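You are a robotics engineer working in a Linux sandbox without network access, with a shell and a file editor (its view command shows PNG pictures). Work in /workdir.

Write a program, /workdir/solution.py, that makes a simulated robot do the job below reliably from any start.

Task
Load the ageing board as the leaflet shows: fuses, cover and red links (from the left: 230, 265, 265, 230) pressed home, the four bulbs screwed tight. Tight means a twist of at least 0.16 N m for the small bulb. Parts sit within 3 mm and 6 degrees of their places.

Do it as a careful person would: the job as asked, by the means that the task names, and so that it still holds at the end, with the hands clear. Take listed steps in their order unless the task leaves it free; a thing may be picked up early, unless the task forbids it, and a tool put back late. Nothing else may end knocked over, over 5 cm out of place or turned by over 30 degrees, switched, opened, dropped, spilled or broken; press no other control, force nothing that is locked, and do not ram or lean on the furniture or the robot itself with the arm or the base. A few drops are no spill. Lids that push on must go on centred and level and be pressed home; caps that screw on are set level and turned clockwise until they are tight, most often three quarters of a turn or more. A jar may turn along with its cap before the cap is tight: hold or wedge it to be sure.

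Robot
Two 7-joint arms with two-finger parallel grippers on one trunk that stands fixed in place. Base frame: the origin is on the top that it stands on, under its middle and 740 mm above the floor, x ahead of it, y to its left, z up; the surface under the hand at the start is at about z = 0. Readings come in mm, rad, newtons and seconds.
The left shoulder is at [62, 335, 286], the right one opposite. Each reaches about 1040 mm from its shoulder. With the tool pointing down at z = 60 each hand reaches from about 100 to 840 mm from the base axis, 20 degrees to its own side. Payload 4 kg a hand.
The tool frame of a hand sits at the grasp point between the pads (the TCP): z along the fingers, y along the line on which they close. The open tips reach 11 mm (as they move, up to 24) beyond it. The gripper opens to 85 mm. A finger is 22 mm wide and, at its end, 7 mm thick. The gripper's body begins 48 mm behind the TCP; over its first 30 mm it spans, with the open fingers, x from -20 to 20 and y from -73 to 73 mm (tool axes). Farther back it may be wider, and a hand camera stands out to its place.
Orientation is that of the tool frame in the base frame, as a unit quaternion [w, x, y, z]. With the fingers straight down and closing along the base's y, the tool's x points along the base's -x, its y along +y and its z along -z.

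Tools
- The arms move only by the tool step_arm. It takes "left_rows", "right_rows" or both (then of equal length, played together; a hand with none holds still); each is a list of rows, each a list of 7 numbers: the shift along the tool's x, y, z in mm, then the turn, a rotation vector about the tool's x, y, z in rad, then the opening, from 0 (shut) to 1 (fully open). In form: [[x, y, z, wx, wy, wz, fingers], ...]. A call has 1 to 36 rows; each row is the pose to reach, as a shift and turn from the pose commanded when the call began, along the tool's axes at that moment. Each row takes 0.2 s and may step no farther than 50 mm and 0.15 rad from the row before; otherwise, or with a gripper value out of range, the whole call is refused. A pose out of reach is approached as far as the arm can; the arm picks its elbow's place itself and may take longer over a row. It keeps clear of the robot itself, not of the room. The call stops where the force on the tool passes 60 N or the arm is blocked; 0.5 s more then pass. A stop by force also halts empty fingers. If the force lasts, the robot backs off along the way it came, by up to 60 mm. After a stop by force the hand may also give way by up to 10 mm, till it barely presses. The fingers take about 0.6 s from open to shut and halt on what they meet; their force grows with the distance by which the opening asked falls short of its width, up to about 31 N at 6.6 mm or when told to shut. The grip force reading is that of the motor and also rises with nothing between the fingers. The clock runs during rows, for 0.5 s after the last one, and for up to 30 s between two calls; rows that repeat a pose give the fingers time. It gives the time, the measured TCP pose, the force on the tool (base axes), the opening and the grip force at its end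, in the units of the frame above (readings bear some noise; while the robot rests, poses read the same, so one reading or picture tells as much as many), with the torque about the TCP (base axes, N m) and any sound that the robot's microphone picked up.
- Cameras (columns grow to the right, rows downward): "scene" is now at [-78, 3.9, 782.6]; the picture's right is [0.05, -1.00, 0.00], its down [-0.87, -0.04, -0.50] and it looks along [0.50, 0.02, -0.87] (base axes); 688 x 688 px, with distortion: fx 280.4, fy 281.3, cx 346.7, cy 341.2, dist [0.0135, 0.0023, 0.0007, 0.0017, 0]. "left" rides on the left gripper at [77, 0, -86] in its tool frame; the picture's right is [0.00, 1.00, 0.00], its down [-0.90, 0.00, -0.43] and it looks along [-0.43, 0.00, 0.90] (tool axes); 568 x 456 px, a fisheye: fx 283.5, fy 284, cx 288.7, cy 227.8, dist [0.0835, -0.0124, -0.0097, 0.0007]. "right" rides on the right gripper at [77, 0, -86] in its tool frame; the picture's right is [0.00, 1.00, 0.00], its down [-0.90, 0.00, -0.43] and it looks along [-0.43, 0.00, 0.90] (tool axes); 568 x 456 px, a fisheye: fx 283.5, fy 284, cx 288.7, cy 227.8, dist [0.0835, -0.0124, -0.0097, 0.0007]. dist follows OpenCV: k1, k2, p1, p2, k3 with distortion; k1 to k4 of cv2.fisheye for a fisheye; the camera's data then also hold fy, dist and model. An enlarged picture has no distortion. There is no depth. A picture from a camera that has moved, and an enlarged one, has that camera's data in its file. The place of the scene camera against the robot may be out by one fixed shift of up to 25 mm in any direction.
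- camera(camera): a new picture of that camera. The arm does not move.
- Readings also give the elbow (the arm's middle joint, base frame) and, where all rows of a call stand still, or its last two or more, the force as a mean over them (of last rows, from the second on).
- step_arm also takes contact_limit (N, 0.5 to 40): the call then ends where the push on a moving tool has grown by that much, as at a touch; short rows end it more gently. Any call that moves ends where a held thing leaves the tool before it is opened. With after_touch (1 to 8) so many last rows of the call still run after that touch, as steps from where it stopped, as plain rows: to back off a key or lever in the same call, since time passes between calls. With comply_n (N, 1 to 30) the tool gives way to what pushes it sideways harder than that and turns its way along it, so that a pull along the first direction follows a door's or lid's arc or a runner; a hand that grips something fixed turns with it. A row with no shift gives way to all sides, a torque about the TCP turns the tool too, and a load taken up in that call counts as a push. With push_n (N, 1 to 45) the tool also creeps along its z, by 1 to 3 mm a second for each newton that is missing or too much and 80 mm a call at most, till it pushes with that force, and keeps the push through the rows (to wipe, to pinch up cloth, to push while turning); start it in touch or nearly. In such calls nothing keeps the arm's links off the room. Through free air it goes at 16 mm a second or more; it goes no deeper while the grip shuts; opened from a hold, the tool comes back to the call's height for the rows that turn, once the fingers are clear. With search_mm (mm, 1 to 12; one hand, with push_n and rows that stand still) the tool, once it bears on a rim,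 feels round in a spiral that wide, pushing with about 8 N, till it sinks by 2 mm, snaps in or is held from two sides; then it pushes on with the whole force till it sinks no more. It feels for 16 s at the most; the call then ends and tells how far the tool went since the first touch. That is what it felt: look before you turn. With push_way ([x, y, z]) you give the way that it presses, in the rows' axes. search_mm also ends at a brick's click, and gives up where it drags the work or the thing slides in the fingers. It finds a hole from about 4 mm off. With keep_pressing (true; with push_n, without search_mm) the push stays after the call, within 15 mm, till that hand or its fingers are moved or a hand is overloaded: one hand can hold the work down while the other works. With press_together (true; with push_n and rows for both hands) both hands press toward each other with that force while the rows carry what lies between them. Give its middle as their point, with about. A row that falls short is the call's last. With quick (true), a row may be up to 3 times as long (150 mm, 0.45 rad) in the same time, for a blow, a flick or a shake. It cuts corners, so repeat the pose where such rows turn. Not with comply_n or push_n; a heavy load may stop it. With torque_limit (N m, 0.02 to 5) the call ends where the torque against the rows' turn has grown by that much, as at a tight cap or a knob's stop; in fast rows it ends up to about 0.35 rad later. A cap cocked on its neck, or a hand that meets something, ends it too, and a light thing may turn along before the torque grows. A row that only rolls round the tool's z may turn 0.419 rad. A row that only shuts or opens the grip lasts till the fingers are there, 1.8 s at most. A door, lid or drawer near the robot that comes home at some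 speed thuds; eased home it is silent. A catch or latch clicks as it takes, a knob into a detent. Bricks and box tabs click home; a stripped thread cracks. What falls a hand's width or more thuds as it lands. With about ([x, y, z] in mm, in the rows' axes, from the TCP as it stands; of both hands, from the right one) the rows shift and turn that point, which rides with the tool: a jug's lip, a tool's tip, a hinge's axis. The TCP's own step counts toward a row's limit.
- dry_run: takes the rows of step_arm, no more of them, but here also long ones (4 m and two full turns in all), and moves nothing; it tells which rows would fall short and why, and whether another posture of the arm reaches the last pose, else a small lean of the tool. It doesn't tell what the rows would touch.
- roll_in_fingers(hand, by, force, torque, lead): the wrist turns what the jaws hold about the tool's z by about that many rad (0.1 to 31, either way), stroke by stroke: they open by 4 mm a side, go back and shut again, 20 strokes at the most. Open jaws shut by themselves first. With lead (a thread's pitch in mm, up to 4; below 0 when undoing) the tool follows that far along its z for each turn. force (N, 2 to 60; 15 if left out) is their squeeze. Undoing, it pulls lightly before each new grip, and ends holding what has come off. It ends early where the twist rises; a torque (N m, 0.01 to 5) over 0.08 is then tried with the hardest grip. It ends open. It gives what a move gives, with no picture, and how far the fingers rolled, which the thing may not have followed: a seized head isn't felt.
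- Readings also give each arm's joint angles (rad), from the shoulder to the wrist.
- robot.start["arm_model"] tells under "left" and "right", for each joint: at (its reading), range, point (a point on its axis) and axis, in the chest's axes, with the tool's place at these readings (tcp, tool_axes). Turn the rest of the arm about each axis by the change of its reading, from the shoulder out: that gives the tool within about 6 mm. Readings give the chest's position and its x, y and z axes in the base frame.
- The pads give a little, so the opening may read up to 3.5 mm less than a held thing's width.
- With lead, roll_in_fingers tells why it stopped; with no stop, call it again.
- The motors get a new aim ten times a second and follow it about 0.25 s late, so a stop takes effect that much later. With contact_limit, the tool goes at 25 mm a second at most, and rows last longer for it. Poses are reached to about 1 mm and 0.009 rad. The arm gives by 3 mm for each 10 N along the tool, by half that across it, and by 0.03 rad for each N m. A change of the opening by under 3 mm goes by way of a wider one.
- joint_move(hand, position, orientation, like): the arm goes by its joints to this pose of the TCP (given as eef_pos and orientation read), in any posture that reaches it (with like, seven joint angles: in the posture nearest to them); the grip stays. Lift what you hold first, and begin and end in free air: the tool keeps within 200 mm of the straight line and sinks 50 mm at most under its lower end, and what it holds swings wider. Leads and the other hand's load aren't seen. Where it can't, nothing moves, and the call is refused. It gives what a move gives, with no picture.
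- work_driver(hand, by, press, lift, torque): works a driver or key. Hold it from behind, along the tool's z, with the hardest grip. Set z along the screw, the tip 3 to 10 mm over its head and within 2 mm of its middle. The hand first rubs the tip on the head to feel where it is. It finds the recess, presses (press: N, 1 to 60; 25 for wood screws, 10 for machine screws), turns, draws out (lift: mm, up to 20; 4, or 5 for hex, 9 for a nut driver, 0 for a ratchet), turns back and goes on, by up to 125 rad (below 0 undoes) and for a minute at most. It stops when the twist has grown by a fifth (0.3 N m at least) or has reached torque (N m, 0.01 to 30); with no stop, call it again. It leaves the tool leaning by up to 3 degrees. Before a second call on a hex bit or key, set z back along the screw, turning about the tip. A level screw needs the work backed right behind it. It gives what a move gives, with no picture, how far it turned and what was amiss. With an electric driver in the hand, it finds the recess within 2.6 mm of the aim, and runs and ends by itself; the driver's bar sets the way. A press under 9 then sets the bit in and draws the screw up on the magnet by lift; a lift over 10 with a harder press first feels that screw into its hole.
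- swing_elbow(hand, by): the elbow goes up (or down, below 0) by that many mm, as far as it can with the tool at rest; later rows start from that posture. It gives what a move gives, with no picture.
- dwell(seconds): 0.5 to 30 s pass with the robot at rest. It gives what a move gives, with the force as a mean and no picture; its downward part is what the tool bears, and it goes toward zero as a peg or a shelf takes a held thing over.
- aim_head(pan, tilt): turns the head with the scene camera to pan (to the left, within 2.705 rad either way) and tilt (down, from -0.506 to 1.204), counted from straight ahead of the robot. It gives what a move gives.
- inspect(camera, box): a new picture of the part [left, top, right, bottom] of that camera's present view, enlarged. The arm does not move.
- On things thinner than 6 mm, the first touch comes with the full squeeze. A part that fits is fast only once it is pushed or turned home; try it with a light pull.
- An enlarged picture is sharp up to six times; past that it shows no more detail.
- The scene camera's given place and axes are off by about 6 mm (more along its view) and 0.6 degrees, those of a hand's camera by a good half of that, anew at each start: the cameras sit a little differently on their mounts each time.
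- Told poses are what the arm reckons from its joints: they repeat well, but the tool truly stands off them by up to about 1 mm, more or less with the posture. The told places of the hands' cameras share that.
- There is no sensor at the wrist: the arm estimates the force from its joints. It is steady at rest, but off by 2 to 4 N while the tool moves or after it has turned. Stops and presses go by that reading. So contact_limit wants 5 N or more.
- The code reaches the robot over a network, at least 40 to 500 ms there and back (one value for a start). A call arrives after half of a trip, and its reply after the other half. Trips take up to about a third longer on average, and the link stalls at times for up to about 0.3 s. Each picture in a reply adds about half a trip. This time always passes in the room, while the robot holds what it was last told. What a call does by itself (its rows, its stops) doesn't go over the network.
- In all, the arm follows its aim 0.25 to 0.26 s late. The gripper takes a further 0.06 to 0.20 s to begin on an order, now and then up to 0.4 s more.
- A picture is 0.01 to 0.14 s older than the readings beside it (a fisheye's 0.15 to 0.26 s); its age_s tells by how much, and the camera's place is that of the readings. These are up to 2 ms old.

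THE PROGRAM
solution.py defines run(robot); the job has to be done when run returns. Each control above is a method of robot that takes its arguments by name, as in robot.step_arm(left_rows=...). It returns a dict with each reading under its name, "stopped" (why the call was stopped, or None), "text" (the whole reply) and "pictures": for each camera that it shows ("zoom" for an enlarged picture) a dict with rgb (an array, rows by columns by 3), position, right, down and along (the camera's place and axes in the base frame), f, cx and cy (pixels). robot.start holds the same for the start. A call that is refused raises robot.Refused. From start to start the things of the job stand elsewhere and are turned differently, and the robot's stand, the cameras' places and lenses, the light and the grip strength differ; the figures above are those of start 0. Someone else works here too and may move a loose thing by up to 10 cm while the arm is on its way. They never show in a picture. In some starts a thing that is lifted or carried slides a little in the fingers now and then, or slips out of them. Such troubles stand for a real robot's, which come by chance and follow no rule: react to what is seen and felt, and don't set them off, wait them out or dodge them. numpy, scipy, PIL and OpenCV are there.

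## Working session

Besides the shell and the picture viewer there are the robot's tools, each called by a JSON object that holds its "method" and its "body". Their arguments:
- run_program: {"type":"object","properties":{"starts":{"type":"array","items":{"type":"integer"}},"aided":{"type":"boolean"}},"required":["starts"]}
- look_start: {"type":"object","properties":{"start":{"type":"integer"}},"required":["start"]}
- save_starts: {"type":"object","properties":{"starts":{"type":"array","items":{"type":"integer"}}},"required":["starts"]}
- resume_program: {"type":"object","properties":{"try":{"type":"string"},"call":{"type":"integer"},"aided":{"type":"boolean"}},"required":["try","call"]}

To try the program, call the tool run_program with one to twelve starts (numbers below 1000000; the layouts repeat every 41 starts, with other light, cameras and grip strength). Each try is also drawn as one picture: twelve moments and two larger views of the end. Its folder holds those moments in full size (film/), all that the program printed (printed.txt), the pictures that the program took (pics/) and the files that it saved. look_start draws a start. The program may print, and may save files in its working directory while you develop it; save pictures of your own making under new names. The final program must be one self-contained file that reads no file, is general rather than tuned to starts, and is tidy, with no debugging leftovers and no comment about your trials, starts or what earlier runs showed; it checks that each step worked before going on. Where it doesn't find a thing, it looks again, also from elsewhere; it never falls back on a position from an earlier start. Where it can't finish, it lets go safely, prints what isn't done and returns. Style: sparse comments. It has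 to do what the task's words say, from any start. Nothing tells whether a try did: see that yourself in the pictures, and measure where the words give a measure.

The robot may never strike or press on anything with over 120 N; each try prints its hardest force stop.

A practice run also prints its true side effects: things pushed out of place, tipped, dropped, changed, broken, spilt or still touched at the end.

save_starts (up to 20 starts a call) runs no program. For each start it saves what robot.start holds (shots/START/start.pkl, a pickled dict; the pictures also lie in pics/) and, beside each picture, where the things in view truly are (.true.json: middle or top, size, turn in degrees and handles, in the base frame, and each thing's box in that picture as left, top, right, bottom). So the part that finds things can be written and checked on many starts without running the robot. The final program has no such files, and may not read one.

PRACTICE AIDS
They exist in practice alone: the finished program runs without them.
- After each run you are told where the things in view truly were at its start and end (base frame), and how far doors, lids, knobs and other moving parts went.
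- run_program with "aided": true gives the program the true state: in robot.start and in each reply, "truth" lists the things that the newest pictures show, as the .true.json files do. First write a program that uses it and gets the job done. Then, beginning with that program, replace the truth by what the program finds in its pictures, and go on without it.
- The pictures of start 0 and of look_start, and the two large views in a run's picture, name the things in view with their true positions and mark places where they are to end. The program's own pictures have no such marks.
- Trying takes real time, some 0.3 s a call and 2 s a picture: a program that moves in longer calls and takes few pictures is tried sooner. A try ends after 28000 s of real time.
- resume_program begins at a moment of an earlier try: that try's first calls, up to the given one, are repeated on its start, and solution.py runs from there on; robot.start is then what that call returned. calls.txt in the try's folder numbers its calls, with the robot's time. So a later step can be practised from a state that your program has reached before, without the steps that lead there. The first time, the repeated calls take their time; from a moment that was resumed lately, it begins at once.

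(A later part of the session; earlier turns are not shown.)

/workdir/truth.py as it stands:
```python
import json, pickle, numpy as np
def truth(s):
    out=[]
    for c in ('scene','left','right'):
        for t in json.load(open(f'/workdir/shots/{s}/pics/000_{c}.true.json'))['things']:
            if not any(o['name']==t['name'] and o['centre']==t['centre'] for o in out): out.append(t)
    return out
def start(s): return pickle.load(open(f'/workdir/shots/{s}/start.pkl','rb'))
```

```bash
cd /workdir && cat src/f_arm.py src/g_bench.py
```

```text
# ---------------------------------------------------------------- arms

UPPER_ARM, FOREARM, WRIST = 420.8, 314.3, 309.5
WIDE = 85.3


def cheapest(costs, extra, limit=240, batch=16, patience=np.inf):
    """Index and amount of the lowest costs + extra(indices), with as few calls of extra as may be."""
    order, best, since = np.argsort(costs)[:limit], (None, np.inf), np.inf
    for first in range(0, len(order), batch):
        some = order[first:first + batch]
        some = some[costs[some] < best[1]]
        if not len(some) or first > since + patience:
            break
        totals = costs[some] + extra(some)
        if totals.min() < best[1]:
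            best, since = (some[totals.argmin()], totals.min()), first
    return best


def barred(condition):
    return np.where(condition, np.inf, 0)


def angle_between(A, B):
    return np.arccos(np.clip(((A[..., :3, :3] * B[..., :3, :3]).sum((-1, -2)) - 1) / 2, -1, 1))


@functools.lru_cache(None)
def hand_skin(gap):
    """Points on the hand, and the room that each is to keep."""
    groups = [(skin(pads(gap), 4.5), 0), (skin(knuckles(gap), 9), 1), (skin(HAND, 24), 5)]
    return np.vstack([points for points, _ in groups]), np.concatenate([[room] * len(points) for points, room in groups])


class Robot:
    """The robot's controls, with its latest readings."""

    def __init__(self, robot):
        self.robot, self.start, self.readings = robot, robot.start, dict(robot.start)

    def call(self, control, **arguments):
        try:
            reply = getattr(self.robot, control)(**arguments)
        except self.robot.Refused as refusal:
            raise Setback(f"{control} was refused: {refusal}")
        self.readings.update(reply)
        return reply

    def picture(self, camera, wide=None, target=None, span=None):
        """A new picture: the whole view, or span mm around a target of the view wide."""
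        if target is None:
            return self.call("camera", camera=camera)["pictures"][camera]
        half = int(np.clip(span / 2 / wide.grain(target), 50, 200))
        u, v = np.clip(wide.project(target), half, wide.size - half).astype(int).tolist()
        return self.call("inspect", camera=camera, box=[u - half, v - half, u + half, v + half])["pictures"]["zoom"]


class Arm:
    def __init__(self, robot, name):
        self.robot, self.name, self.side = robot, name, 1 if name == "left" else -1
        joints = robot.start["arm_model"][name]["point"]
        self.shoulder = np.add(robot.start["chest position"], [*joints[0][:2], joints[1][2]])
        self.lens = robot.start["pictures"][name]
        self.mount, self.mount_error = inv(self.pose) @ told_pose(self.lens), np.zeros(6)
        self.calibrated, self.blue, self.opening, self.balks = False, 1, WIDE, []

    def reading(self, what):
        return self.robot.readings[f"{self.name}_{what}"]

    @property
    def pose(self):
        return frame(Rotation.from_quat(np.roll(self.reading("orientation"), -1)).as_matrix(), self.reading("eef_pos"))

    @property
    def gap(self):
        return self.reading("finger_gap")

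    def polar(self, T):
        """Bearing and radius of the wrist about the base, height of the TCP, lean (two numbers) and spin."""
        wrist = pos(T) - WRIST * T[..., :3, 2] - self.shoulder
        bearing = np.arctan2(wrist[..., 1], wrist[..., 0])
        own = turn(Z, -bearing) @ T
        lean = swing(-Z, own[..., :3, 2])
        upright = inv(lean) @ own
        return np.stack([bearing, norm(wrist[..., :2]), pos(T)[..., 2], *turn_of(lean).T[:2],
                         np.arctan2(upright[..., 1, 0], upright[..., 0, 0])], -1)

    def from_polar(self, c):
        bearing, radius, height, a, b, spin = np.asarray(c, float).T
        T = turn(Z, bearing) @ turn(np.stack([a, b, 0 * a], -1)) @ turn(Z, spin + np.pi) @ DOWN
        T[..., :3, 3] = self.shoulder + radius[..., None] * heading(bearing) + WRIST * T[..., :3, 2]
        T[..., 2, 3] = height
        return T

    @property
    def polar_now(self):
        c, roll = self.polar(self.pose), -self.side * self.reading("joint angles")[6]
        if abs(c[5]) > 2.5:
            c[5] = roll + wrap(c[5] - roll)
        return c

    def posture(self, T):
        """Elbow and wrist for tool poses, with the elbow high."""
        wrist = pos(T) - WRIST * T[..., :3, 2]
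        way, span = unit(wrist - self.shoulder), norm(wrist - self.shoulder)[..., None]
        along = np.clip((UPPER_ARM ** 2 - FOREARM ** 2 + span ** 2) / (2 * span), 0, UPPER_ARM)
        return self.shoulder + along * way + np.sqrt(UPPER_ARM ** 2 - along ** 2) * unit(Z - way * way[..., 2:]), wrist

    def strain(self, T):
        """How awkward tool poses are for the arm; infinite out of reach."""
        elbow, wrist = self.posture(T)
        bearing, _, _, a, b, spin = self.polar(T).T
        span, fore, tool = norm(wrist - self.shoulder), unit(wrist - elbow), T[..., :3, 2]
        bend = np.arccos(np.clip(dot(fore, tool), -1, 1))
        across = np.cross(Z, heading(bearing))
        hinge = np.cross(fore, tool)
        back = dot(hinge, across)
        hinge = hinge + 0.35 * across
        roll = np.arctan2(dot(hinge, T[..., :3, 0]), -dot(hinge, T[..., :3, 1]))
        roll = np.maximum(abs(spin), abs(roll) * (back > -0.2))
        forward = dot(elbow - self.shoulder, heading(bearing)) / UPPER_ARM
        cost = (3 * ramp(span, 310, 255) + 2 * ramp(span, 640, 715) + 2 * ramp(roll, 1.2, 2.3) ** 2 + ramp(bend, 1.5, 1.9)
                + 2 * ramp(back, 0.1, -0.3) + 1.5 * np.hypot(a, b) + 2 * ramp(-self.side * bearing, 1.2, 2) + 3 * ramp(forward, 0.3, 0.03))
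        cost = cost + barred((span < 255) | (span > 715) | (forward < 0.03) | (roll > 2.3) | (bend > 1.9) | (abs(bearing) > 2.5))
        return cost + sum(5 * ((norm(pos(T) - pos(balk)) < 50) & (angle_between(T, balk) < 0.25)) for balk in self.balks)

    def effort(self, T):
        change = abs(self.polar(T) - self.polar_now)
        return np.maximum(change[..., 3:].sum(-1), norm(pos(T) - pos(self.pose)) / 330)

    def column(self):
        x, y, z = self.shoulder
        return [post(x, y, 48, 0, z - 70), post(x, y, 72, z - 70, z + 50)]

    def limbs(self):
        elbow, wrist = np.array(self.reading("elbow")), apply(self.pose, -WRIST * Z)
        return [rod(self.shoulder, elbow, 62), rod(elbow, wrist, 55), *placed(self.pose, HAND), *self.fingers()]

    def fingers(self):
        gap = min(self.gap, WIDE)
        return placed(self.pose, pads(gap) + knuckles(gap) + HAND[:1])

    def room(self, T, gap, solids, load=(), far=25):
        """For tool poses, the least spare room between solids and the hand, its load or the forearm."""
        points, kept = hand_skin(round(gap))
        room = (distance(apply(T, points), solids, far + 8) - kept).min(-1)
        if len(load):
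            room = np.minimum(room, distance(apply(T, load), solids, far).min(-1))
        forearm = np.linspace(*self.posture(T), 8, axis=-2)
        return np.minimum(room, distance(forearm, solids, far + 65).min(-1) - 65)

    def rows(self, poses):
        steps = inv(self.pose) @ poses
        return np.c_[pos(steps), turn_of(steps), np.full(len(steps), min(self.opening / WIDE, 1))].tolist()

    def send(self, rows, **options):
        reply = self.robot.call("step_arm", **{f"{self.name}_rows": rows}, **options)
        if "left the tool" in (reply["stopped"] or ""):
            raise Setback("it slipped out of the fingers")
        return reply

    def follow(self, poses, **options):
        """Moves through close-set poses, with a soft start and end. Gives the last reply."""
        length = np.r_[0, np.cumsum(np.maximum(norm(np.diff(pos(poses), axis=0)) / 44, angle_between(poses[1:], poses[:-1]) / 0.135))]
        count = int(length[-1]) + 3
        pace = np.minimum(1, np.minimum(np.arange(count) + 1, count - np.arange(count)) / 3 + 0.01)
        left = poses[np.minimum(np.searchsorted(length, np.cumsum(pace) / pace.sum() * length[-1]), len(poses) - 1)]
        left[-1] = poses[-1]
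        while True:
            count = min(36, (np.maximum.accumulate(angle_between(left, self.pose)) < 2.7).sum())
            reply = self.send(self.rows(left[:count]), **options)
            if not reply["stopped"] and (norm(pos(left[count - 1]) - pos(self.pose)) > 12 or angle_between(left[count - 1], self.pose) > 0.06):
                self.balks.append(poses[-1])
                raise Setback("the arm fell short")
            left = left[count:]
            if reply["stopped"] or not len(left):
                return reply

    def glide(self, goal, **options):
        """Moves in a straight line. Gives why it was stopped, if it was."""
        step, share = inv(self.pose) @ goal, np.linspace(0, 1, 400)[:, None]
        return self.follow(self.pose @ shift(share * pos(step)) @ turn(share * turn_of(step)), **options)["stopped"]

    def settle(self, goal):
        for _ in range(2):
            if norm(pos(goal) - pos(self.pose)) > 0.3 or angle_between(goal, self.pose) > 0.005:
                self.glide(goal)

    def lower(self, goal, force):
        """Moves gently till it touches. Gives how far from the goal that was."""
        for limit in (force, force + 3):
            if norm(pos(goal) - pos(self.pose)) > 1.5 and not self.glide(goal, contact_limit=limit):
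                break
        return norm(pos(goal) - pos(self.pose))

    def travel(self, goal, solids, load=()):
        """Moves round the base to a goal, on the lowest way that clears the solids."""
        start, end, ways = self.polar_now, self.polar(goal), []
        heights = 0, 110, 150, 190, 240, 300, 360, 420, 480
        for height, step, radius, upright in itertools.product(heights, (150, 500), (None, 340, 450), (False, True)):
            corners = np.array([start, start, start, end, end, end])
            corners[1:5, 2] = np.maximum(corners[1:5, 2], np.minimum(height, [step, height, height, step]))
            if radius:
                corners[2:4, 1] = radius
            if upright:
                corners[2:4, 3:5] = 0
            ways.append(corners)

        def poses(corners, count):
            return self.from_polar(np.linspace(corners[:-1], corners[1:], count, axis=1).reshape(-1, 6))

        def crowding(indices):
            way = poses(ways[indices[0]], 60)
            gone = np.r_[0, np.cumsum(norm(np.diff(pos(way), axis=0)) + 120 * angle_between(way[1:], way[:-1]))]
            some = np.unique(gone // 18, return_index=True)[1]
            wanted = np.minimum(20, np.minimum(ends[0] + 0.25 * gone, ends[1] + 0.25 * (gone[-1] - gone)) - 3)
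            return np.array([60 * max((wanted[some] - self.room(way[some], self.gap, solids, load)).max(), 0)])

        ends = self.room(np.array([self.pose, goal]), self.gap, solids, load)
        lengths = norm(np.diff(ways, axis=1) * [400, 1, 1, 300, 300, 300]).sum(1)
        lengths += 60 * np.minimum(self.strain(self.from_polar(np.vstack(ways))), 12).reshape(-1, 6).sum(1)
        index, cost = cheapest(lengths, crowding, batch=1)
        if cost - lengths[index] > 60 * 20:
            self.balks.append(goal)
            raise Setback("there is no clear way")
        stopped = self.follow(poses(ways[index], 1500))["stopped"]
        if stopped:
            self.balks.append(goal)
            raise Setback(stopped)
        sag = self.posture(self.pose)[0][2] - self.reading("elbow")[2]
        if sag > 50:
            self.robot.call("swing_elbow", hand=self.name, by=sag)

    def grip(self, opening):
        if opening != self.opening:
            self.opening = opening
            self.send(self.rows(self.pose[None]))

    def press(self, force, **options):
        """Pushes straight down with a force."""
        way = (-self.pose[2, :3]).tolist()
        return self.send(self.rows(self.pose[None]) * 8, push_n=force, push_way=way, **options)

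    def camera(self, tool, error=None):
        return tool @ self.mount @ twist(self.mount_error if error is None else error)

    def look(self, target=None, span=None):
        time.sleep(0.5)  # pictures lag behind the readings
        picture = self.robot.picture(self.name, View(self.lens, self.camera(self.pose), []), target, span)
        tool = frame((told_pose(picture) @ inv(self.mount))[:3, :3], pos(self.pose))
        return View(picture, self.camera(tool), self.fingers(), self.blue, tool)


# ---------------------------------------------------------------- the bench

LEANS = np.vstack([np.eye(4)[None], *[turn(compass(8), a * DEG) for a in (15, 30, 45)]])
POSTURES = (LEANS[:, None] @ turn(Z, np.arange(16) * np.pi / 8) @ DOWN).reshape(-1, 4, 4)
SIGHTS = unit([[a, b, 1] for a in (0, -0.22, -0.45) for b in (-0.4, 0, 0.4)])


class Bench:
    """What is known of the bench, and the looking that finds it out."""

    def __init__(self, robot):
        self.robot = robot
        self.arms = [Arm(robot, "left"), Arm(robot, "right")]
        self.active, self.rig, self.leaflet = self.arms[1], None, None
        self.scene_error, self.scene_blue = np.eye(4), 1
        self.loose, self.seated, self.unseen = [], [], []

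    def fixtures(self):
        solids = [*MAST, *self.arms[0].column(), *self.arms[1].column()]
        for pose, shape in ((self.rig, RIG + SURROUNDS), (self.leaflet, LEAFLET)):
            if pose is not None:
                solids.extend(placed(pose, shape))
        return solids + [s for part in self.seated for s in part.solids]

    def solids(self, arm=None, but=None):
        parts = [s for part in self.loose if part is not but for s in part.solids]
        return self.fixtures() + parts + [s for other in self.arms if arm and other is not arm for s in other.limbs()]

    def vacant(self, kind):
        taken = [apply(inv(self.rig), pos(part.pose)) for part in self.seated if part.kind is kind]
        return [seat for seat in kind.seats if all(norm(seat - other) > 15 for other in taken)]

    def park(self, arm):
        rests = arm.from_polar([[bearing * arm.side, 450, 370, 0, 0, 0] for bearing in np.linspace(0.3, 2.1, 19)])
        if self.rig is not None:
            rests = rests[np.minimum.accumulate(distance(pos(rests), placed(self.rig, SIDE_WALL), 200)) > 150]
        if norm(pos(rests[-1]) - pos(arm.pose)) > 60:
            arm.travel(rests[-1], self.solids(arm))

    def take_turn(self, arm):
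        """Clears the bench for one arm, and makes its camera fit to measure with."""
        self.park(next(other for other in self.arms if other is not arm))
        self.active = arm
        if not arm.calibrated:
            self.calibrate(arm)

    def scene(self, target=None, span=None):
        lens = self.robot.start["pictures"]["scene"]
        picture = self.robot.picture("scene", View(lens, self.scene_error @ told_pose(lens), []), target, span)
        return View(picture, self.scene_error @ told_pose(picture), [s for arm in self.arms for s in arm.limbs()], self.scene_blue)

    def viewpoint(self, arm, target, away, solids, earlier=(), slant=0.38, spin=None):
        """The best tool pose from which the camera sees a target, from another side than in the earlier views."""
        sights = rotate(POSTURES, SIGHTS)
        places = target - away * sights - rotate(POSTURES, pos(arm.mount))[:, None]
        poses, sights = frame(POSTURES[:, None, :3, :3], places).reshape(-1, 4, 4), sights.reshape(-1, 3)
        ring = target + 12 * compass(8) + 3 * Z

        def hindrance(some):
            room = arm.room(poses[some], WIDE, solids)
            return barred(room < 8) + ramp(room, 25, 8) + [8 * hidden(ring, target - away * sights[k], solids).mean() for k in some]

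        costs = arm.strain(poses) + 0.5 * arm.effort(poses) + 4 * abs(norm(sights[:, :2]) - slant)
        costs += sum(12 * np.maximum(0.72 - norm(sights - unit(target - view.eye)), 0) for view in earlier)
        if spin is not None:
            costs += 6 * abs(arm.polar(poses)[:, 5] - spin)
        index, _ = cheapest(costs, hindrance, limit=640)
        if index is None:
            raise Setback("the camera cannot be brought there")
        return poses[index]

    def calibrate(self, arm):
        """Finds the rig's pose and the camera's true place on the hand from three views."""
        spots = apply(self.rig, [[0, y, 45] for y in (-200, -100, 0, 60)])
        target = spots[(abs(norm(spots - arm.shoulder) - 520) + [150, 50, 0, 20]).argmin()]
        views, rigs = [], []
        for spin in (-1.4, 0, 1.4):
            solids = self.solids(arm) + [*placed(self.rig, box(-300, 300, -500, 600, 0, 95))]
            arm.travel(self.viewpoint(arm, target, 250, solids, views, spin=spin * arm.side), solids)
            view = arm.look(target, 300)
            rig, agree = sight_rig(view, rigs[-1] if rigs else self.rig, self.fixtures()[:7])
            if agree > 0.4:
                views, rigs, self.rig = views + [view], rigs + [rig], level(rig)
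        if len(views) < 2:
            raise Setback("the board is not seen by the hand's camera")
        self.rig, arm.mount_error = align(arm, views, rigs)
        arm.calibrated = True

    def orient(self):
        """Finds the rig and the leaflet, and ties the scene camera to the arms."""
        self.arms[0].glide(shift((370 - pos(self.arms[0].pose)[2]) * Z) @ self.arms[0].pose)
        self.park(self.arms[0])
        wide = self.scene()
        for guess in rig_guesses(wide, self.fixtures())[:8]:
            view = self.scene(apply(guess, -80 * Y), 620)
            seen, agree = sight_rig(view, guess, self.fixtures())
            if agree > 0.55:
                break
        else:
            raise Setback("the board is not seen")
        self.scene_blue = white_balance([view], seen)
        self.rig, self.leaflet = level(seen), find_leaflet(wide, seen, self.fixtures())[0]
        self.take_turn(min(self.arms, key=lambda arm: norm(apply(self.rig, -280 * Y) - arm.shoulder)))
        self.scene_error = self.rig @ inv(seen) @ self.scene_error
        self.leaflet = level(self.rig @ inv(seen) @ self.leaflet)

    def record(self, views, around=None):
        """Brings the list of loose parts up to date with views of one place. Gives the parts found."""
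        def wanted(kind, view, point):
            if kind is Bulb and hidden(view.at_height(view.project(point)[None], 0), view.eye, placed(self.leaflet, LEAFLET))[0]:
                return False
            on_bench = (abs(apply(inv(self.rig), point)[:2]) < [410, 600]).all()
            return on_bench and (around is None or norm((point - around)[:2]) < 140)

        found = detect(views, self.fixtures(), wanted)
        solids = self.fixtures() + [s for part in found for s in part.solids]
        for old in self.loose[:]:
            same = [part for part in found if part.kind is old.kind and distance(pos(old.pose), part.solids) < 3]
            if same and not same[0].sure and (old.sure or old.agree > same[0].agree):
                found.remove(same[0])
            elif same or any(filling(old.kind, old.pose, view, solids) < 0.15 for view in views):
                self.loose.remove(old)
        ranked = sorted(self.loose + found, key=lambda part: -part.agree - part.sure)
        self.loose = [part for kind in KINDS for part in [p for p in ranked if p.kind is kind][:len(self.vacant(kind)) + 1]]
        return found

    def inspect(self, point, away, span, earlier=(), slant=0.38, but=None):
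        """A view of a point from a hand, by the arm that is better placed."""
        first, second = sorted(self.arms, key=lambda arm: abs(norm((point - arm.shoulder)[:2]) - 430) - 130 * (arm is self.active))
        for arm in (first, second):
            try:
                pose = self.viewpoint(arm, point, away, self.solids(but=but), earlier, slant)
                break
            except Setback:
                if arm is second:
                    raise
        self.take_turn(arm)
        arm.travel(pose, self.solids(arm))
        arm.grip(WIDE)
        return arm.look(point, span)

    def examine(self, part):
        """Measures a part and its neighbours from two sides, or three where doubt is left."""
        point, views = pos(part.pose), []
        for slant in (0.38, 0.38, 0.2):
            views.append(self.inspect(point, 225, 250, views, slant, part))
            if len(views) > 1:
                self.loose = [other for other in self.loose if other is not part]
                found = [other for other in self.record(views, point) if other.kind is part.kind]
                part = min(found, key=lambda other: norm(pos(other.pose) - point), default=part)
                if part.sure and part.agree > 0.8:
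                    return

    def survey(self):
        """Looks over the whole bench with the scene camera."""
        for arm in self.arms:
            self.park(arm)
        leaflet, agree = find_leaflet(self.scene(), self.rig, self.fixtures()[:7])
        if agree[0] > 0.5:
            self.leaflet = level(leaflet)
        self.unseen = self.ground()
        for x, y in itertools.product((-110, 110), (-300, 20, 340)):
            self.sweep(self.scene(apply(self.rig, [x, y, 0]), 500))

    def ground(self):
        points = apply(self.rig, np.mgrid[-330:331:30, -510:481:30, 9:42:32].reshape(3, -1).T)
        free = distance(points, self.fixtures()).reshape(-1, 2) > 2
        return points[np.c_[free[:, 0], free[:, 1] & ~free[:, 0]].ravel()]

    def sweep(self, view):
        self.record([view])
        self.unseen = self.unseen[~view.sees(self.unseen, self.solids())]

    def hunt(self, enough, looks):
        """Looks with the hands' cameras where most is still unseen, till enough() holds."""
        for _ in range(looks):
            if enough():
                return
            if not len(self.unseen):
                self.unseen = self.ground()
            spot = self.unseen[(ramp(norm(self.unseen[:, None] - self.unseen), 170, 60)).sum(1).argmax()]
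            self.unseen = self.unseen[norm(self.unseen - spot) > 70]
            try:
                self.sweep(self.inspect(spot + 30 * Z, 290, 380, slant=0))
            except Setback as why:
                print(f"could not look at {spot.round()}: {why}")
```

```bash
cd /workdir && cat src/h_plan.py src/i_job.py; cat dev/log.py dev/t7.py dev/tour.py
```

```text
# ---------------------------------------------------------------- choosing grips

STANDOFF = 36
Move = collections.namedtuple("Move", "cost arm grip pick opening place")


def above(T, height):
    return shift(height * Z) @ T


def rough_costs(arm, poses, tools, widths, solids):
    """Cost of each tool pose at each pose of a part, judged by the arm's strain and the fingertips alone."""
    tips = np.array([np.c_[x + 0 * widths, side * (widths / 2 + y), tip_reach(widths)]
                     for x in (-11, -4, 4, 11) for y in (1, 9) for side in (-1, 1)]).transpose(1, 0, 2)
    tools = pairs(poses, tools)
    costs, free = np.full(len(tools), np.inf), np.flatnonzero(tools[:, 2, 2] < -0.3)
    free = free[distance(apply(tools[free], tips[free % len(tips)]), solids, 2).min(1) > 0.6]
    if len(free):
        costs[free] = arm.strain(tools[free])
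    return costs.reshape(len(poses), -1)


def crowding(arm, tool, width, solids, own=()):
    """Cost of what is near the hand at a grip and on its way there, and the opening to come with."""
    best = np.inf, width + 6
    if arm.room(tool[None], width, solids, far=1) < 0.4:
        return best
    way = np.array([above(tool, 32), tool, above(tool, 3), *(tool @ shift(-STANDOFF * k * Z) for k in (0.3, 0.6, 1))])
    strain, shut = arm.strain(way), arm.room(way[[0, 2]], width, solids, far=5).min()
    for slack in (16, 10, 6, 4, 24) if width else (0,):
        cost = 0.5 * (strain.max() - strain[1]) + 0.06 * abs(slack - 16) + barred(shut < 0.4)
        if cost + 3 * ramp(shut, 4, 0) < best[0]:
            room = arm.room(way[1:], width + slack, [*solids, *own], far=5)
            best = min(best, (cost + barred(room.min() < 0.4) + 3 * ramp(min(*room[1:], shut), 4, 0), width + slack))
    return best


def best_move(arm, part, picks, grips, places, onward, solids, bound=np.inf):
    """The cheapest way to take a part, seen as at any of the poses picks, to any of some places.
    Each place has a cost for what is to follow."""
    def extra(some):
        pick, g = np.unravel_index(some[0], costs.shape)
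        grip = grips[g]
        cost, opening = crowding(arm, picks[pick] @ grip.aim, grip.width, solids, part.solids)
        if cost < np.inf and g not in ends:
            rough = rough_costs(arm, places, grip.tool[None], grip.width[None], solids)[:, 0] + onward
            ends[g] = cheapest(rough, lambda k: crowding(arm, places[k[0]] @ grip.tool, grip.width, solids)[0], 12, 1)
        if cost == np.inf or ends[g][0] is None:
            return np.inf
        moves[some[0]] = grip, picks[pick], opening, places[ends[g][0]]
        return cost + ends[g][1] - least[g]

    ends, moves, least = {}, {}, np.full(len(grips), onward.min())
    if len(grips) < 1000:
        least = (rough_costs(arm, places, grips.tool, grips.width, solids) + onward[:, None]).min(0)
    costs = rough_costs(arm, picks, grips.aim, grips.width, solids) + grips.cost + least
    index, cost = cheapest((costs + barred(costs > bound)).ravel(), extra, 3000, 1, patience=40)
    return None if index is None else Move(cost, arm, *moves[index])


def plan(arms, part, seats, stages, solids, random):
    """The best move of a part to a seat, or else to a stage from which it can be seated.
    The first arm is preferred. Gives the move and whether it ends at a seat."""
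    def best(*choices):
        first = best_move(arms[0], part, *choices, solids)
        bound = first.cost - 0.7 if first else np.inf
        second = best_move(arms[1], part, *choices, solids, bound)
        return second if second and second.cost < bound else first

    def rough(arm, poses):
        return rough_costs(arm, poses, kind.grips.tool, kind.grips.width, solids)

    kind, seats = part.kind, pairs(seats, part.kind.twins)
    direct = best(part.pose @ kind.twins, kind.grips, seats, np.zeros(len(seats)))
    if direct and direct.cost < 7 or not len(stages):
        return direct, True
    onward = np.min([(rough(arm, stages) + rough(arm, seats).min(0) + kind.grips.cost).min(1) for arm in arms], 0)
    onward += norm(pos(stages) - pos(part.pose)) / 400
    grips = joined(*(rough_grips(face, kind.twins, part.pose, random) for face in kind.faces))
    staged = best(part.pose[None], grips, pairs(stages, turns(Z, (0, 180))), np.repeat(onward, 2))
    return (staged, False) if staged and not (direct and direct.cost < staged.cost + 2) else (direct, True)


def pressing_tools(kind):
    """Poses, in a part's frame, at which the shut fingertips bear on its top."""
    leans = np.vstack([turns(axis, both_ways(0, 8, 16, 25, 35, 45)) for axis in (X, Y)])
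    tools = pairs(turns(Z, range(0, 360, 90)) @ DOWN, leans)
    tips = np.array([[x, y, tip_reach(0)] for x in (-8, 8) for y in (-4, 4)])
    corners = rotate(tools, tips)
    lowest = corners[..., 2:] < corners[..., 2:].min(1, keepdims=True) + 0.1
    top = skin(kind.solids, 1)[:, 2].max()
    return shift(top * Z - (corners * lowest).sum(1) / lowest.sum(1)) @ tools


# ---------------------------------------------------------------- the job

class Job(Bench):
    def __init__(self, robot):
        super().__init__(robot)
        self.held, self.hold, self.troubles, self.random = None, None, [], np.random.default_rng(0)

    def stages(self, part):
        """Poses on free parts of the mat at which a part may be put down."""
        things = [s for s in self.solids(but=part) if s[11] > 0]
        spots = apply(self.rig, np.mgrid[-270:271:60, -390:421:60, 0:1].reshape(3, -1).T)
        spots = spots[(distance(spots + Z, things) > 50) & (distance(spots + 150 * Z, things, 120) > 95)]
        poses = pairs(pairs(shift(spots), turns(Z, range(0, 360, 45))), part.kind.rests[:2])
        points = apply(poses, skin(part.kind.solids, 20))
        return poses[(distance(points, things).min(1) > 25) & (distance(points * [1, 1, 0] - 25 * Z, placed(self.rig, BENCH)).max(1) < -20)]

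    def sight_board(self, view, rig, solids):
        """The rig's pose as a hand sees it from close by."""
        rig, agree = fit(RIG_OUTLINE, rig, [view], (3, 2, 1.2, 0.8), (2, 2, 0.3, 0.001, 0.001, 0.01), solids)
        if not agree[0] > 0.4:
            raise Setback("the board is not seen where it was")
        return rig

    def pick(self, part, move):
        arm, kind, others = move.arm, part.kind, self.solids(but=part)
        self.take_turn(arm)
        arm.grip(move.opening)
        arm.travel(move.pick @ move.grip.aim @ shift(-STANDOFF * Z), self.solids(arm))
        view = arm.look(pos(part.pose), 130)
        pose, agree = fit(kind.outline, part.pose, [view], (4, 2, 1), (2, 2, 0, 0, 0, 0.05), others)
        part.sure = False
        if not agree[0] > 0.4 or filling(kind, pose, view, others) < 0.5 or norm(pos(pose) - pos(part.pose)) > 6:
            raise Setback("it is not where it was")
        part.pose = pose @ inv(part.pose) @ move.pick
        tool = part.pose @ move.grip.aim
        arm.settle(tool @ shift(-STANDOFF * Z))
        if arm.lower(tool, 15) > 3:
            raise Setback("the fingers met something")
        arm.settle(tool)
        arm.grip(0)
        if not -1.5 < arm.gap - 0.98 * move.grip.width < 2.5:
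            arm.grip(max(arm.gap, move.grip.width) + 6)
            raise Setback("the grip is not right")
        self.loose.remove(part)
        self.held, self.hold = part, shift(pos(inv(arm.pose) @ tool) * [1, 0, 1]) @ inv(move.grip.tool)
        if arm.glide(above(arm.pose, 32)):
            raise Setback("it does not come free")

    def carry(self, arm, goal):
        load = skin(placed(self.hold, self.held.kind.solids), 7)
        arm.travel(goal @ inv(self.hold), self.solids(arm), load)

    def sight_hold(self, arm):
        """Measures how the part sits in the fingers. Gives the view."""
        kind, guess = self.held.kind, arm.pose @ self.hold
        view = arm.look(pos(guess) - 12 * Z, 190)
        x, z, pitch = np.mgrid[-10:11, -6:13:2, -30:31:5].reshape(3, -1)
        slides = arm.pose @ shift(pos(self.hold) + np.c_[x, 0 * x, z]) @ turns(Y, pitch) @ frame(self.hold[:3, :3])
        slid = slides[(likeness(kind.outline, slides, [view], 1) - 0.002 * norm(np.c_[x, z, pitch / 3])).argmax()]
        (pose, agree), (other, rival) = (fit(kind.outline, start, [view], (2.5, 1.5, 0.8), spread, self.solids(), arm.pose) for start, spread in
                                         ((guess, (1, 1, 0.15, 0.002, 0.004, 0.002)), (slid, (2, 1, 2, 0.01, 0.1, 0.01))))
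        if rival[0] > agree[0] + 0.1:
            pose, agree = other, rival
        if arm.gap < 5 or not agree[0] > 0.4:
            raise Setback("it is not seen in the fingers")
        self.hold = inv(arm.pose) @ pose
        # The pads centre the part, so what it seems to be off between them is the camera's error.
        error = shift(-pos(self.hold) * Y)
        arm.mount, self.hold = error @ arm.mount, error @ self.hold
        view.pose = arm.camera(view.tool)
        return view

    def release(self, arm):
        width = arm.gap
        arm.grip(min(crowding(arm, above(arm.pose, 3), width, self.solids())[1], width + 12))
        part, self.held = self.held, None
        part.pose = arm.pose @ self.hold
        self.loose.append(part)
        arm.glide(arm.pose @ shift(-STANDOFF * Z))

    def put_down(self, arm, pose):
        self.carry(arm, above(pose, 30))
        arm.lower(above(pose, -0.5) @ inv(self.hold), 7)
        self.release(arm)

    def set_in(self, arm, seat):
        """Sets the held part into its seat, given in the rig's frame, and lets go of it."""
        kind = self.held.kind
        for _ in range(3):
            self.carry(arm, above(self.rig @ seat, kind.entry + 12))
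            view = self.sight_hold(arm)
            rig = self.sight_board(view, self.rig, self.solids() + [*placed(arm.pose @ self.hold, kind.solids)])
            tool = rig @ seat @ inv(self.hold)
            arm.settle(above(tool, kind.entry + 4))
            short = arm.lower(above(tool, kind.lodge), 8)
            if kind in (Cover, Link) and short > 1:
                arm.press(20, search_mm=3)
                short = pos(arm.pose)[2] - pos(tool)[2]
            if short < 6:
                return self.release(arm)
            arm.glide(above(arm.pose, kind.entry + 12 - kind.lodge - short))
        raise Setback("it does not go in")

    def come_to(self, part, seat, tools, width):
        """Brings a hand near the best of some tool poses at a seat. Gives the arm and the seat's pose
        and the tool's as seen from there."""
        def best(arm):
            costs = arm.strain(poses) + 0.3 * arm.effort(poses) + 2 * (arm is not self.active)
            return arm, *cheapest(costs, lambda some: crowding(arm, poses[some[0]], width, others)[0], batch=1)

        poses, others = self.rig @ seat @ tools, self.solids(but=part)
        arm, index, _ = min(map(best, self.arms), key=lambda choice: choice[2])
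        if index is None:
            raise Setback("no hand can get at it")
        self.take_turn(arm)
        arm.grip(crowding(arm, poses[index], width, others)[1])
        arm.travel(above(poses[index], STANDOFF if part.kind is Bulb else 24), self.solids(arm))
        pose = self.sight_board(arm.look(pos(part.pose), 190), self.rig, self.solids()) @ seat
        return arm, pose, pose @ tools[index]

    def centre(self, fuse, seat):
        """Squares a fuse that lies on its clips between the end stops."""
        tools = pairs(Fuse.twins, neat_grips(Fuse.faces[0], [0], [0], [2.5]).tool)
        arm, _, tool = self.come_to(fuse, above(seat, Fuse.lodge), tools, 38)
        arm.lower(tool, 10)
        arm.settle(tool)
        arm.grip(36)
        arm.grip(48)
        arm.glide(above(arm.pose, 26))

    def press_home(self, part, seat):
        arm, pose, tool = self.come_to(part, seat, pressing_tools(part.kind), 0)
        arm.settle(above(tool, 12))
        arm.lower(tool, 8)
        arm.press(26)
        proud = distance(apply(arm.pose, skin(pads(0), 1)), placed(pose, part.kind.solids)).min()
        arm.glide(above(arm.pose, 30))
        if not -3 < proud < 1.3:
            raise Setback("it does not go home")

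    def screw(self, bulb, seat):
        tools = pairs(Bulb.twins, neat_grips(Bulb.faces[0], [0], [0], [13]).tool)
        arm, _, tool = self.come_to(bulb, above(seat, Bulb.lodge), tools, 45)
        arm.settle(above(tool, STANDOFF))
        if arm.lower(tool, 15) > 3:
            raise Setback("the fingers met something")
        arm.settle(tool)
        for _ in range(2):
            reply = self.robot.call("roll_in_fingers", hand=arm.name, by=25, force=20, torque=0.45, lead=3.6)
            tight = "torque asked" in (reply["stopped"] or "")
            if tight:
                break
        arm.opening, sunk = arm.gap, pos(tool)[2] - pos(arm.pose)[2]
        arm.glide(above(arm.pose, 48))
        if not tight or sunk < 5:
            raise Setback("it does not screw in")

    def confirm(self, part, seat):
        """Checks by sight that a part sits in its place."""
        view = self.active.look(pos(self.rig @ seat), 190)
        place, others = self.sight_board(view, self.rig, self.solids()) @ seat, self.solids(but=part)
        pose, agree = fit(part.kind.outline, place, [view], (4, 2, 1), (1, 1, 0.2, 0.005, 0.005, 0.05), others)
        if not agree[0] > 0.5 or norm(pos(pose) - pos(place)) > 2.2 or angle_between(pose, place) > 4 * DEG:
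            raise Setback("it does not sit in its place")
        part.pose = self.rig @ seat
        self.loose.remove(part)
        self.seated.append(part)

    def next_part(self, kind):
        def known():
            return [part for part in self.loose if part.kind is kind]

        def rank(part):
            return sum(norm(pos(part.pose) - place) < 25 for place in self.troubles) // 2, not part.sure, -part.agree

        for _ in range(8):
            if not known():
                self.survey()
                self.hunt(known, 16)
            if not known():
                break
            part = min(known(), key=rank)
            if part.sure:
                return part
            self.examine(part)
        raise Setback("none is found")

    def load_one(self, kind):
        part = self.next_part(kind)
        self.troubles.append(pos(part.pose))
        arms = sorted(self.arms, key=lambda arm: arm is not self.active)
        raised = kind.entry if kind is Fuse else kind.lodge
        seats = above(self.rig @ shift(self.vacant(kind)), raised)
        move, direct = plan(arms, part, seats, self.stages(part), self.solids(but=part), self.random)
        if not move:
            part.sure = False
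            raise Setback("no hand can get at it")
        way_in = above(inv(self.rig) @ move.place, -raised)
        self.pick(part, move)
        if not direct:
            return self.put_down(move.arm, move.place)
        self.set_in(move.arm, way_in)
        seat = shift(pos(way_in))
        if kind is Fuse and move.grip.width < 38:
            self.centre(part, seat)
        (self.screw if kind is Bulb else self.press_home)(part, seat)
        self.confirm(part, seat)

    def recover(self):
        """Leaves the working hand empty and clear after a setback."""
        arm = self.active
        try:
            arm.glide(above(arm.pose, np.clip(170 - pos(arm.pose)[2], 5, 40)))
            if self.held and arm.gap > 5:
                self.put_down(arm, self.held.pose)
        except Setback:
            if self.held and arm.gap > 5:
                arm.lower(above(arm.pose, -pos(arm.pose)[2]), 7)
                self.release(arm)
        if self.held:
            self.held.pose = shift(apply(arm.pose, pos(self.hold)) * [1, 1, 0]) @ self.held.kind.rests[0]
            self.loose, self.held = self.loose + [self.held], None

    def work(self):
        self.orient()
        self.survey()
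        self.hunt(lambda: all(sum(part.kind is kind for part in self.loose) >= len(kind.seats) for kind in KINDS), 6)
        for kind in KINDS:
            for _ in range(8 + 4 * len(kind.seats)):
                try:
                    self.load_one(kind)
                except Setback as why:
                    print(f"{kind.name}: {why}")
                    self.recover()
                if not self.vacant(kind):
                    break
            else:
                return


def run(robot):
    job = Job(Robot(robot))
    try:
        job.work()
        for arm in job.arms:
            job.park(arm)
    except Setback as why:
        print(f"stopped: {why}")
    left = [f"{len(job.vacant(kind))} x {kind.name}" for kind in KINDS if job.vacant(kind)]
    print("not done: " + ", ".join(left) if left else "the board is loaded")
import pickle, time, traceback
np.set_printoptions(suppress=True, precision=2, linewidth=200)
LOG = dict(calls=[], views=[], notes=[], truth=[])
def note(*a):
    LOG['notes'].append(f"[{len(LOG['calls'])} v{len(LOG['views'])-1}] " + ' '.join(str(x) for x in a))
_call = Robot.call
def call(self, control, **k):
    r = _call(self, control, **k)
    LOG['calls'].append(dict(name=control, args={a: (len(b), b[-1]) if 'rows' in a else b for a, b in k.items()},
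        r={a: b for a, b in r.items() if a not in ('pictures', 'text')}, cpu=time.process_time(), wall=time.time()))
    if control == 'roll_in_fingers' or 'search_mm' in k: LOG['calls'][-1]['text'] = r['text']
    if control == 'swing_elbow': note('SWING', k)
    return r
Robot.call = call
def logged(f):
    def g(self, *a, **k):
        v = f(self, *a, **k); v.n = len(LOG['views'])
        LOG['views'].append(dict(picture={a: b for a, b in v.picture.items() if a != 'rgb'}, jpg=cv2.imencode('.jpg', v.picture['rgb'], [1, 97, cv2.IMWRITE_JPEG_SAMPLING_FACTOR, 0x111111])[1],
            pose=v.pose, screens=v.screens, tool=v.tool, blue=v.blue, call=len(LOG['calls']), cam=getattr(self, 'name', 'scene')))
        return v
    return g
Arm.look = logged(Arm.look); Bench.scene = logged(Bench.scene)
def spy(name, show):
    f = globals()[name]
    def g(*a, **k):
        r = f(*a, **k); note(name, show(r)); return r
    globals()[name] = g
def six(T): return np.r_[pos(T), turn_of(T) / DEG].round(1).tolist()
spy('sight_rig', lambda r: (six(r[0]), round(float(r[1]), 2)))
spy('align', lambda r: (six(r[0]), (r[1] * [1, 1, 1, 1e3, 1e3, 1e3]).round(1).tolist())); spy('find_leaflet', lambda r: (six(r[0]), r[1]))
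def guarded(main):
    def run(robot):
        t = time.time(); LOG['start'] = {a: b for a, b in robot.start.items() if a != 'pictures'}
        try: main(robot)
        except Exception: note('CRASH', traceback.format_exc()[-700:])
        note('wall', round(time.time() - t), 'cpu', round(time.process_time()))
        pickle.dump(LOG, open('out.pkl', 'wb')); open('notes.txt', 'w').write('\n'.join(LOG['notes']) + '\n')
    return run
from t5 import *
import sol,json
from truth import truth
def rig_of(s):
    S=start(s)
    class Q: start=S
    b=Bench(Robot(Q)); p=S['pictures']['scene']; v=View(p,told_pose(p),[]); hs=[View(S['pictures'][c],told_pose(S['pictures'][c]),[]) for c in('left','right')]
    P=shift([[x,y,0] for x in(245,295) for y in range(-180,621,50)])
    return pos(P[likeness(RIG_OUTLINE,P,[v]+hs,9).argmax()]).tolist()
def world(s,b):
    b.rig=shift(RIGS[s]); b.leaflet=b.rig@shift([280,0,0])
    for t in truth(s):
        k=kind_of(t['name']); T=shift(t['centre'])@turn(Z,(t.get('yaw',0)+90)*DEG)
        if 'leaflet' in t['name']: b.leaflet=level(T)
        if not k: continue
        if k is Link and t['tilt']>20: T=T@turn(Y,np.pi/2)
        if k is Bulb and t['tilt']>5:
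            c=[shift(t['centre'])@turn(Z,a*DEG)@turn(X,t['tilt']*DEG) for a in (range(0,360,5) if abs(t['tilt']-90)>3 else [s*70])]
            T=max(c,key=lambda T:distance(skin(placed(T@shift(18.5*Z),k.solids),6),b.fixtures()[8:]).min().clip(None,0)-.1*abs(distance(skin(placed(T@shift(18.5*Z),k.solids[:2]),6),b.fixtures()[8:]).min()))
        b.loose.append(Part(k,T@shift(-MID[k]*Z),1,True))
def one(s):
    class Q: start=start(s)
    b=Job(Robot(Q)); world(s,b); out=f'{s} {RIGS[s][:2]}: '; tm=0
    for k in KINDS:
        for p in [p for p in b.loose if p.kind is k]:
            t0=time.time(); r=k.entry if k is Fuse else k.lodge
            m,d=plan(b.arms,p,above(b.rig@shift(b.vacant(k)),r),b.stages(p),b.solids(but=p),b.random); tm=max(tm,time.time()-t0)
            if m is None: out+=f'\n   NONE {k.name} {pos(p.pose).round()} '; b.loose.remove(p); continue
            lean=[int(np.arccos(-(T@m.grip.tool)[2,2].clip(-1,1))/DEG+.5) for T in(m.pick,m.place)]
            if m.cost>7 or not d: out+=f"{k.name[0]}{m.arm.name[0].upper()}{m.grip.width:.0f}{'' if d else 'STAGE'}{pos(p.pose)[:2].astype(int) if m.cost>10 else ''}{lean}={m.cost:.0f} "
            b.loose.remove(p); p.pose=above(m.place,-r) if d else b.rig@shift(b.vacant(k)[0]); b.seated.append(p)
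    sc=[round(min(a.strain(b.rig@shift(x)@Bulb.twins@Bulb.grips[0].tool).min() for a in b.arms)) for x in Bulb.seats]
    return out+f' t{tm:.0f} '+(str(sc) if max(sc)>1 else '')
if not os.path.exists('rigs.json'): json.dump([rig_of(s) for s in range(41)],open('rigs.json','w'))
RIGS=np.array(json.load(open('rigs.json'))).astype(int).tolist()
if __name__=='__main__':
    import multiprocessing as mp
    for r in mp.Pool(2).imap(one,list(map(int,sys.argv[1:])) or range(41)): print(r,flush=True)
def tour(robot):
    b = Bench(Robot(robot)); b.orient(); LOG['sets'] = []
    for arm in b.arms: b.park(arm)
    LOG['sets'].append(('scene', [b.scene(apply(b.rig, [0, y, 0]), 560).n for y in (-300, 50, 400)]))
    LOG['rig'], LOG['leaflet'] = b.rig, b.leaflet
    T = [t for t in robot.start['truth'] if any(w in t['name'] for w in ('fuse', 'link', 'bulb'))]
    for t in T:
        c = t['centre']; h = t['size']
        class P: solids = [solid(shift(c) @ turn(Z, t['yaw'] * DEG), np.array(h) / 2)]
        b.loose.append(P)
    def which(c): return min(b.arms, key=lambda a: abs(norm((c - a.shoulder)[:2]) - 380))
    for arm in b.arms[::-1]:
        for y in (-280, 330):
            c = apply(b.rig, [0, y, 0])
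            if which(c) is arm:
                b.take_turn(arm); s = b.solids(arm)
                arm.travel(b.viewpoint(arm, c + 100 * Z, 270, s, slant=0), s); LOG['sets'].append(('wide', [arm.look().n]))
        for t, P in zip(T, b.loose):
            c = np.array(t['centre'], float) + (13 * Z if 'cover' in t['name'] else 0)
            if which(c) is not arm: continue
            try:
                b.take_turn(arm); s = b.solids(arm, P); vs = []
                for k in range(2):
                    def liking(p, sg):
                        cost = 4 * abs(norm(sg[:, :2]) - 0.38)
                        return cost + sum(12 * np.maximum(0.75 - norm(sg - unit(c - v.eye)), 0) for v in vs)
                    arm.travel(b.viewpoint(arm, c, 210, s, vs), b.solids(arm)); vs.append(arm.look(c, 170))
                LOG['sets'].append((t['name'], [v.n for v in vs], t))
            except Setback as e: note('SETBACK', t['name'], c, e)
run = guarded(tour)
```

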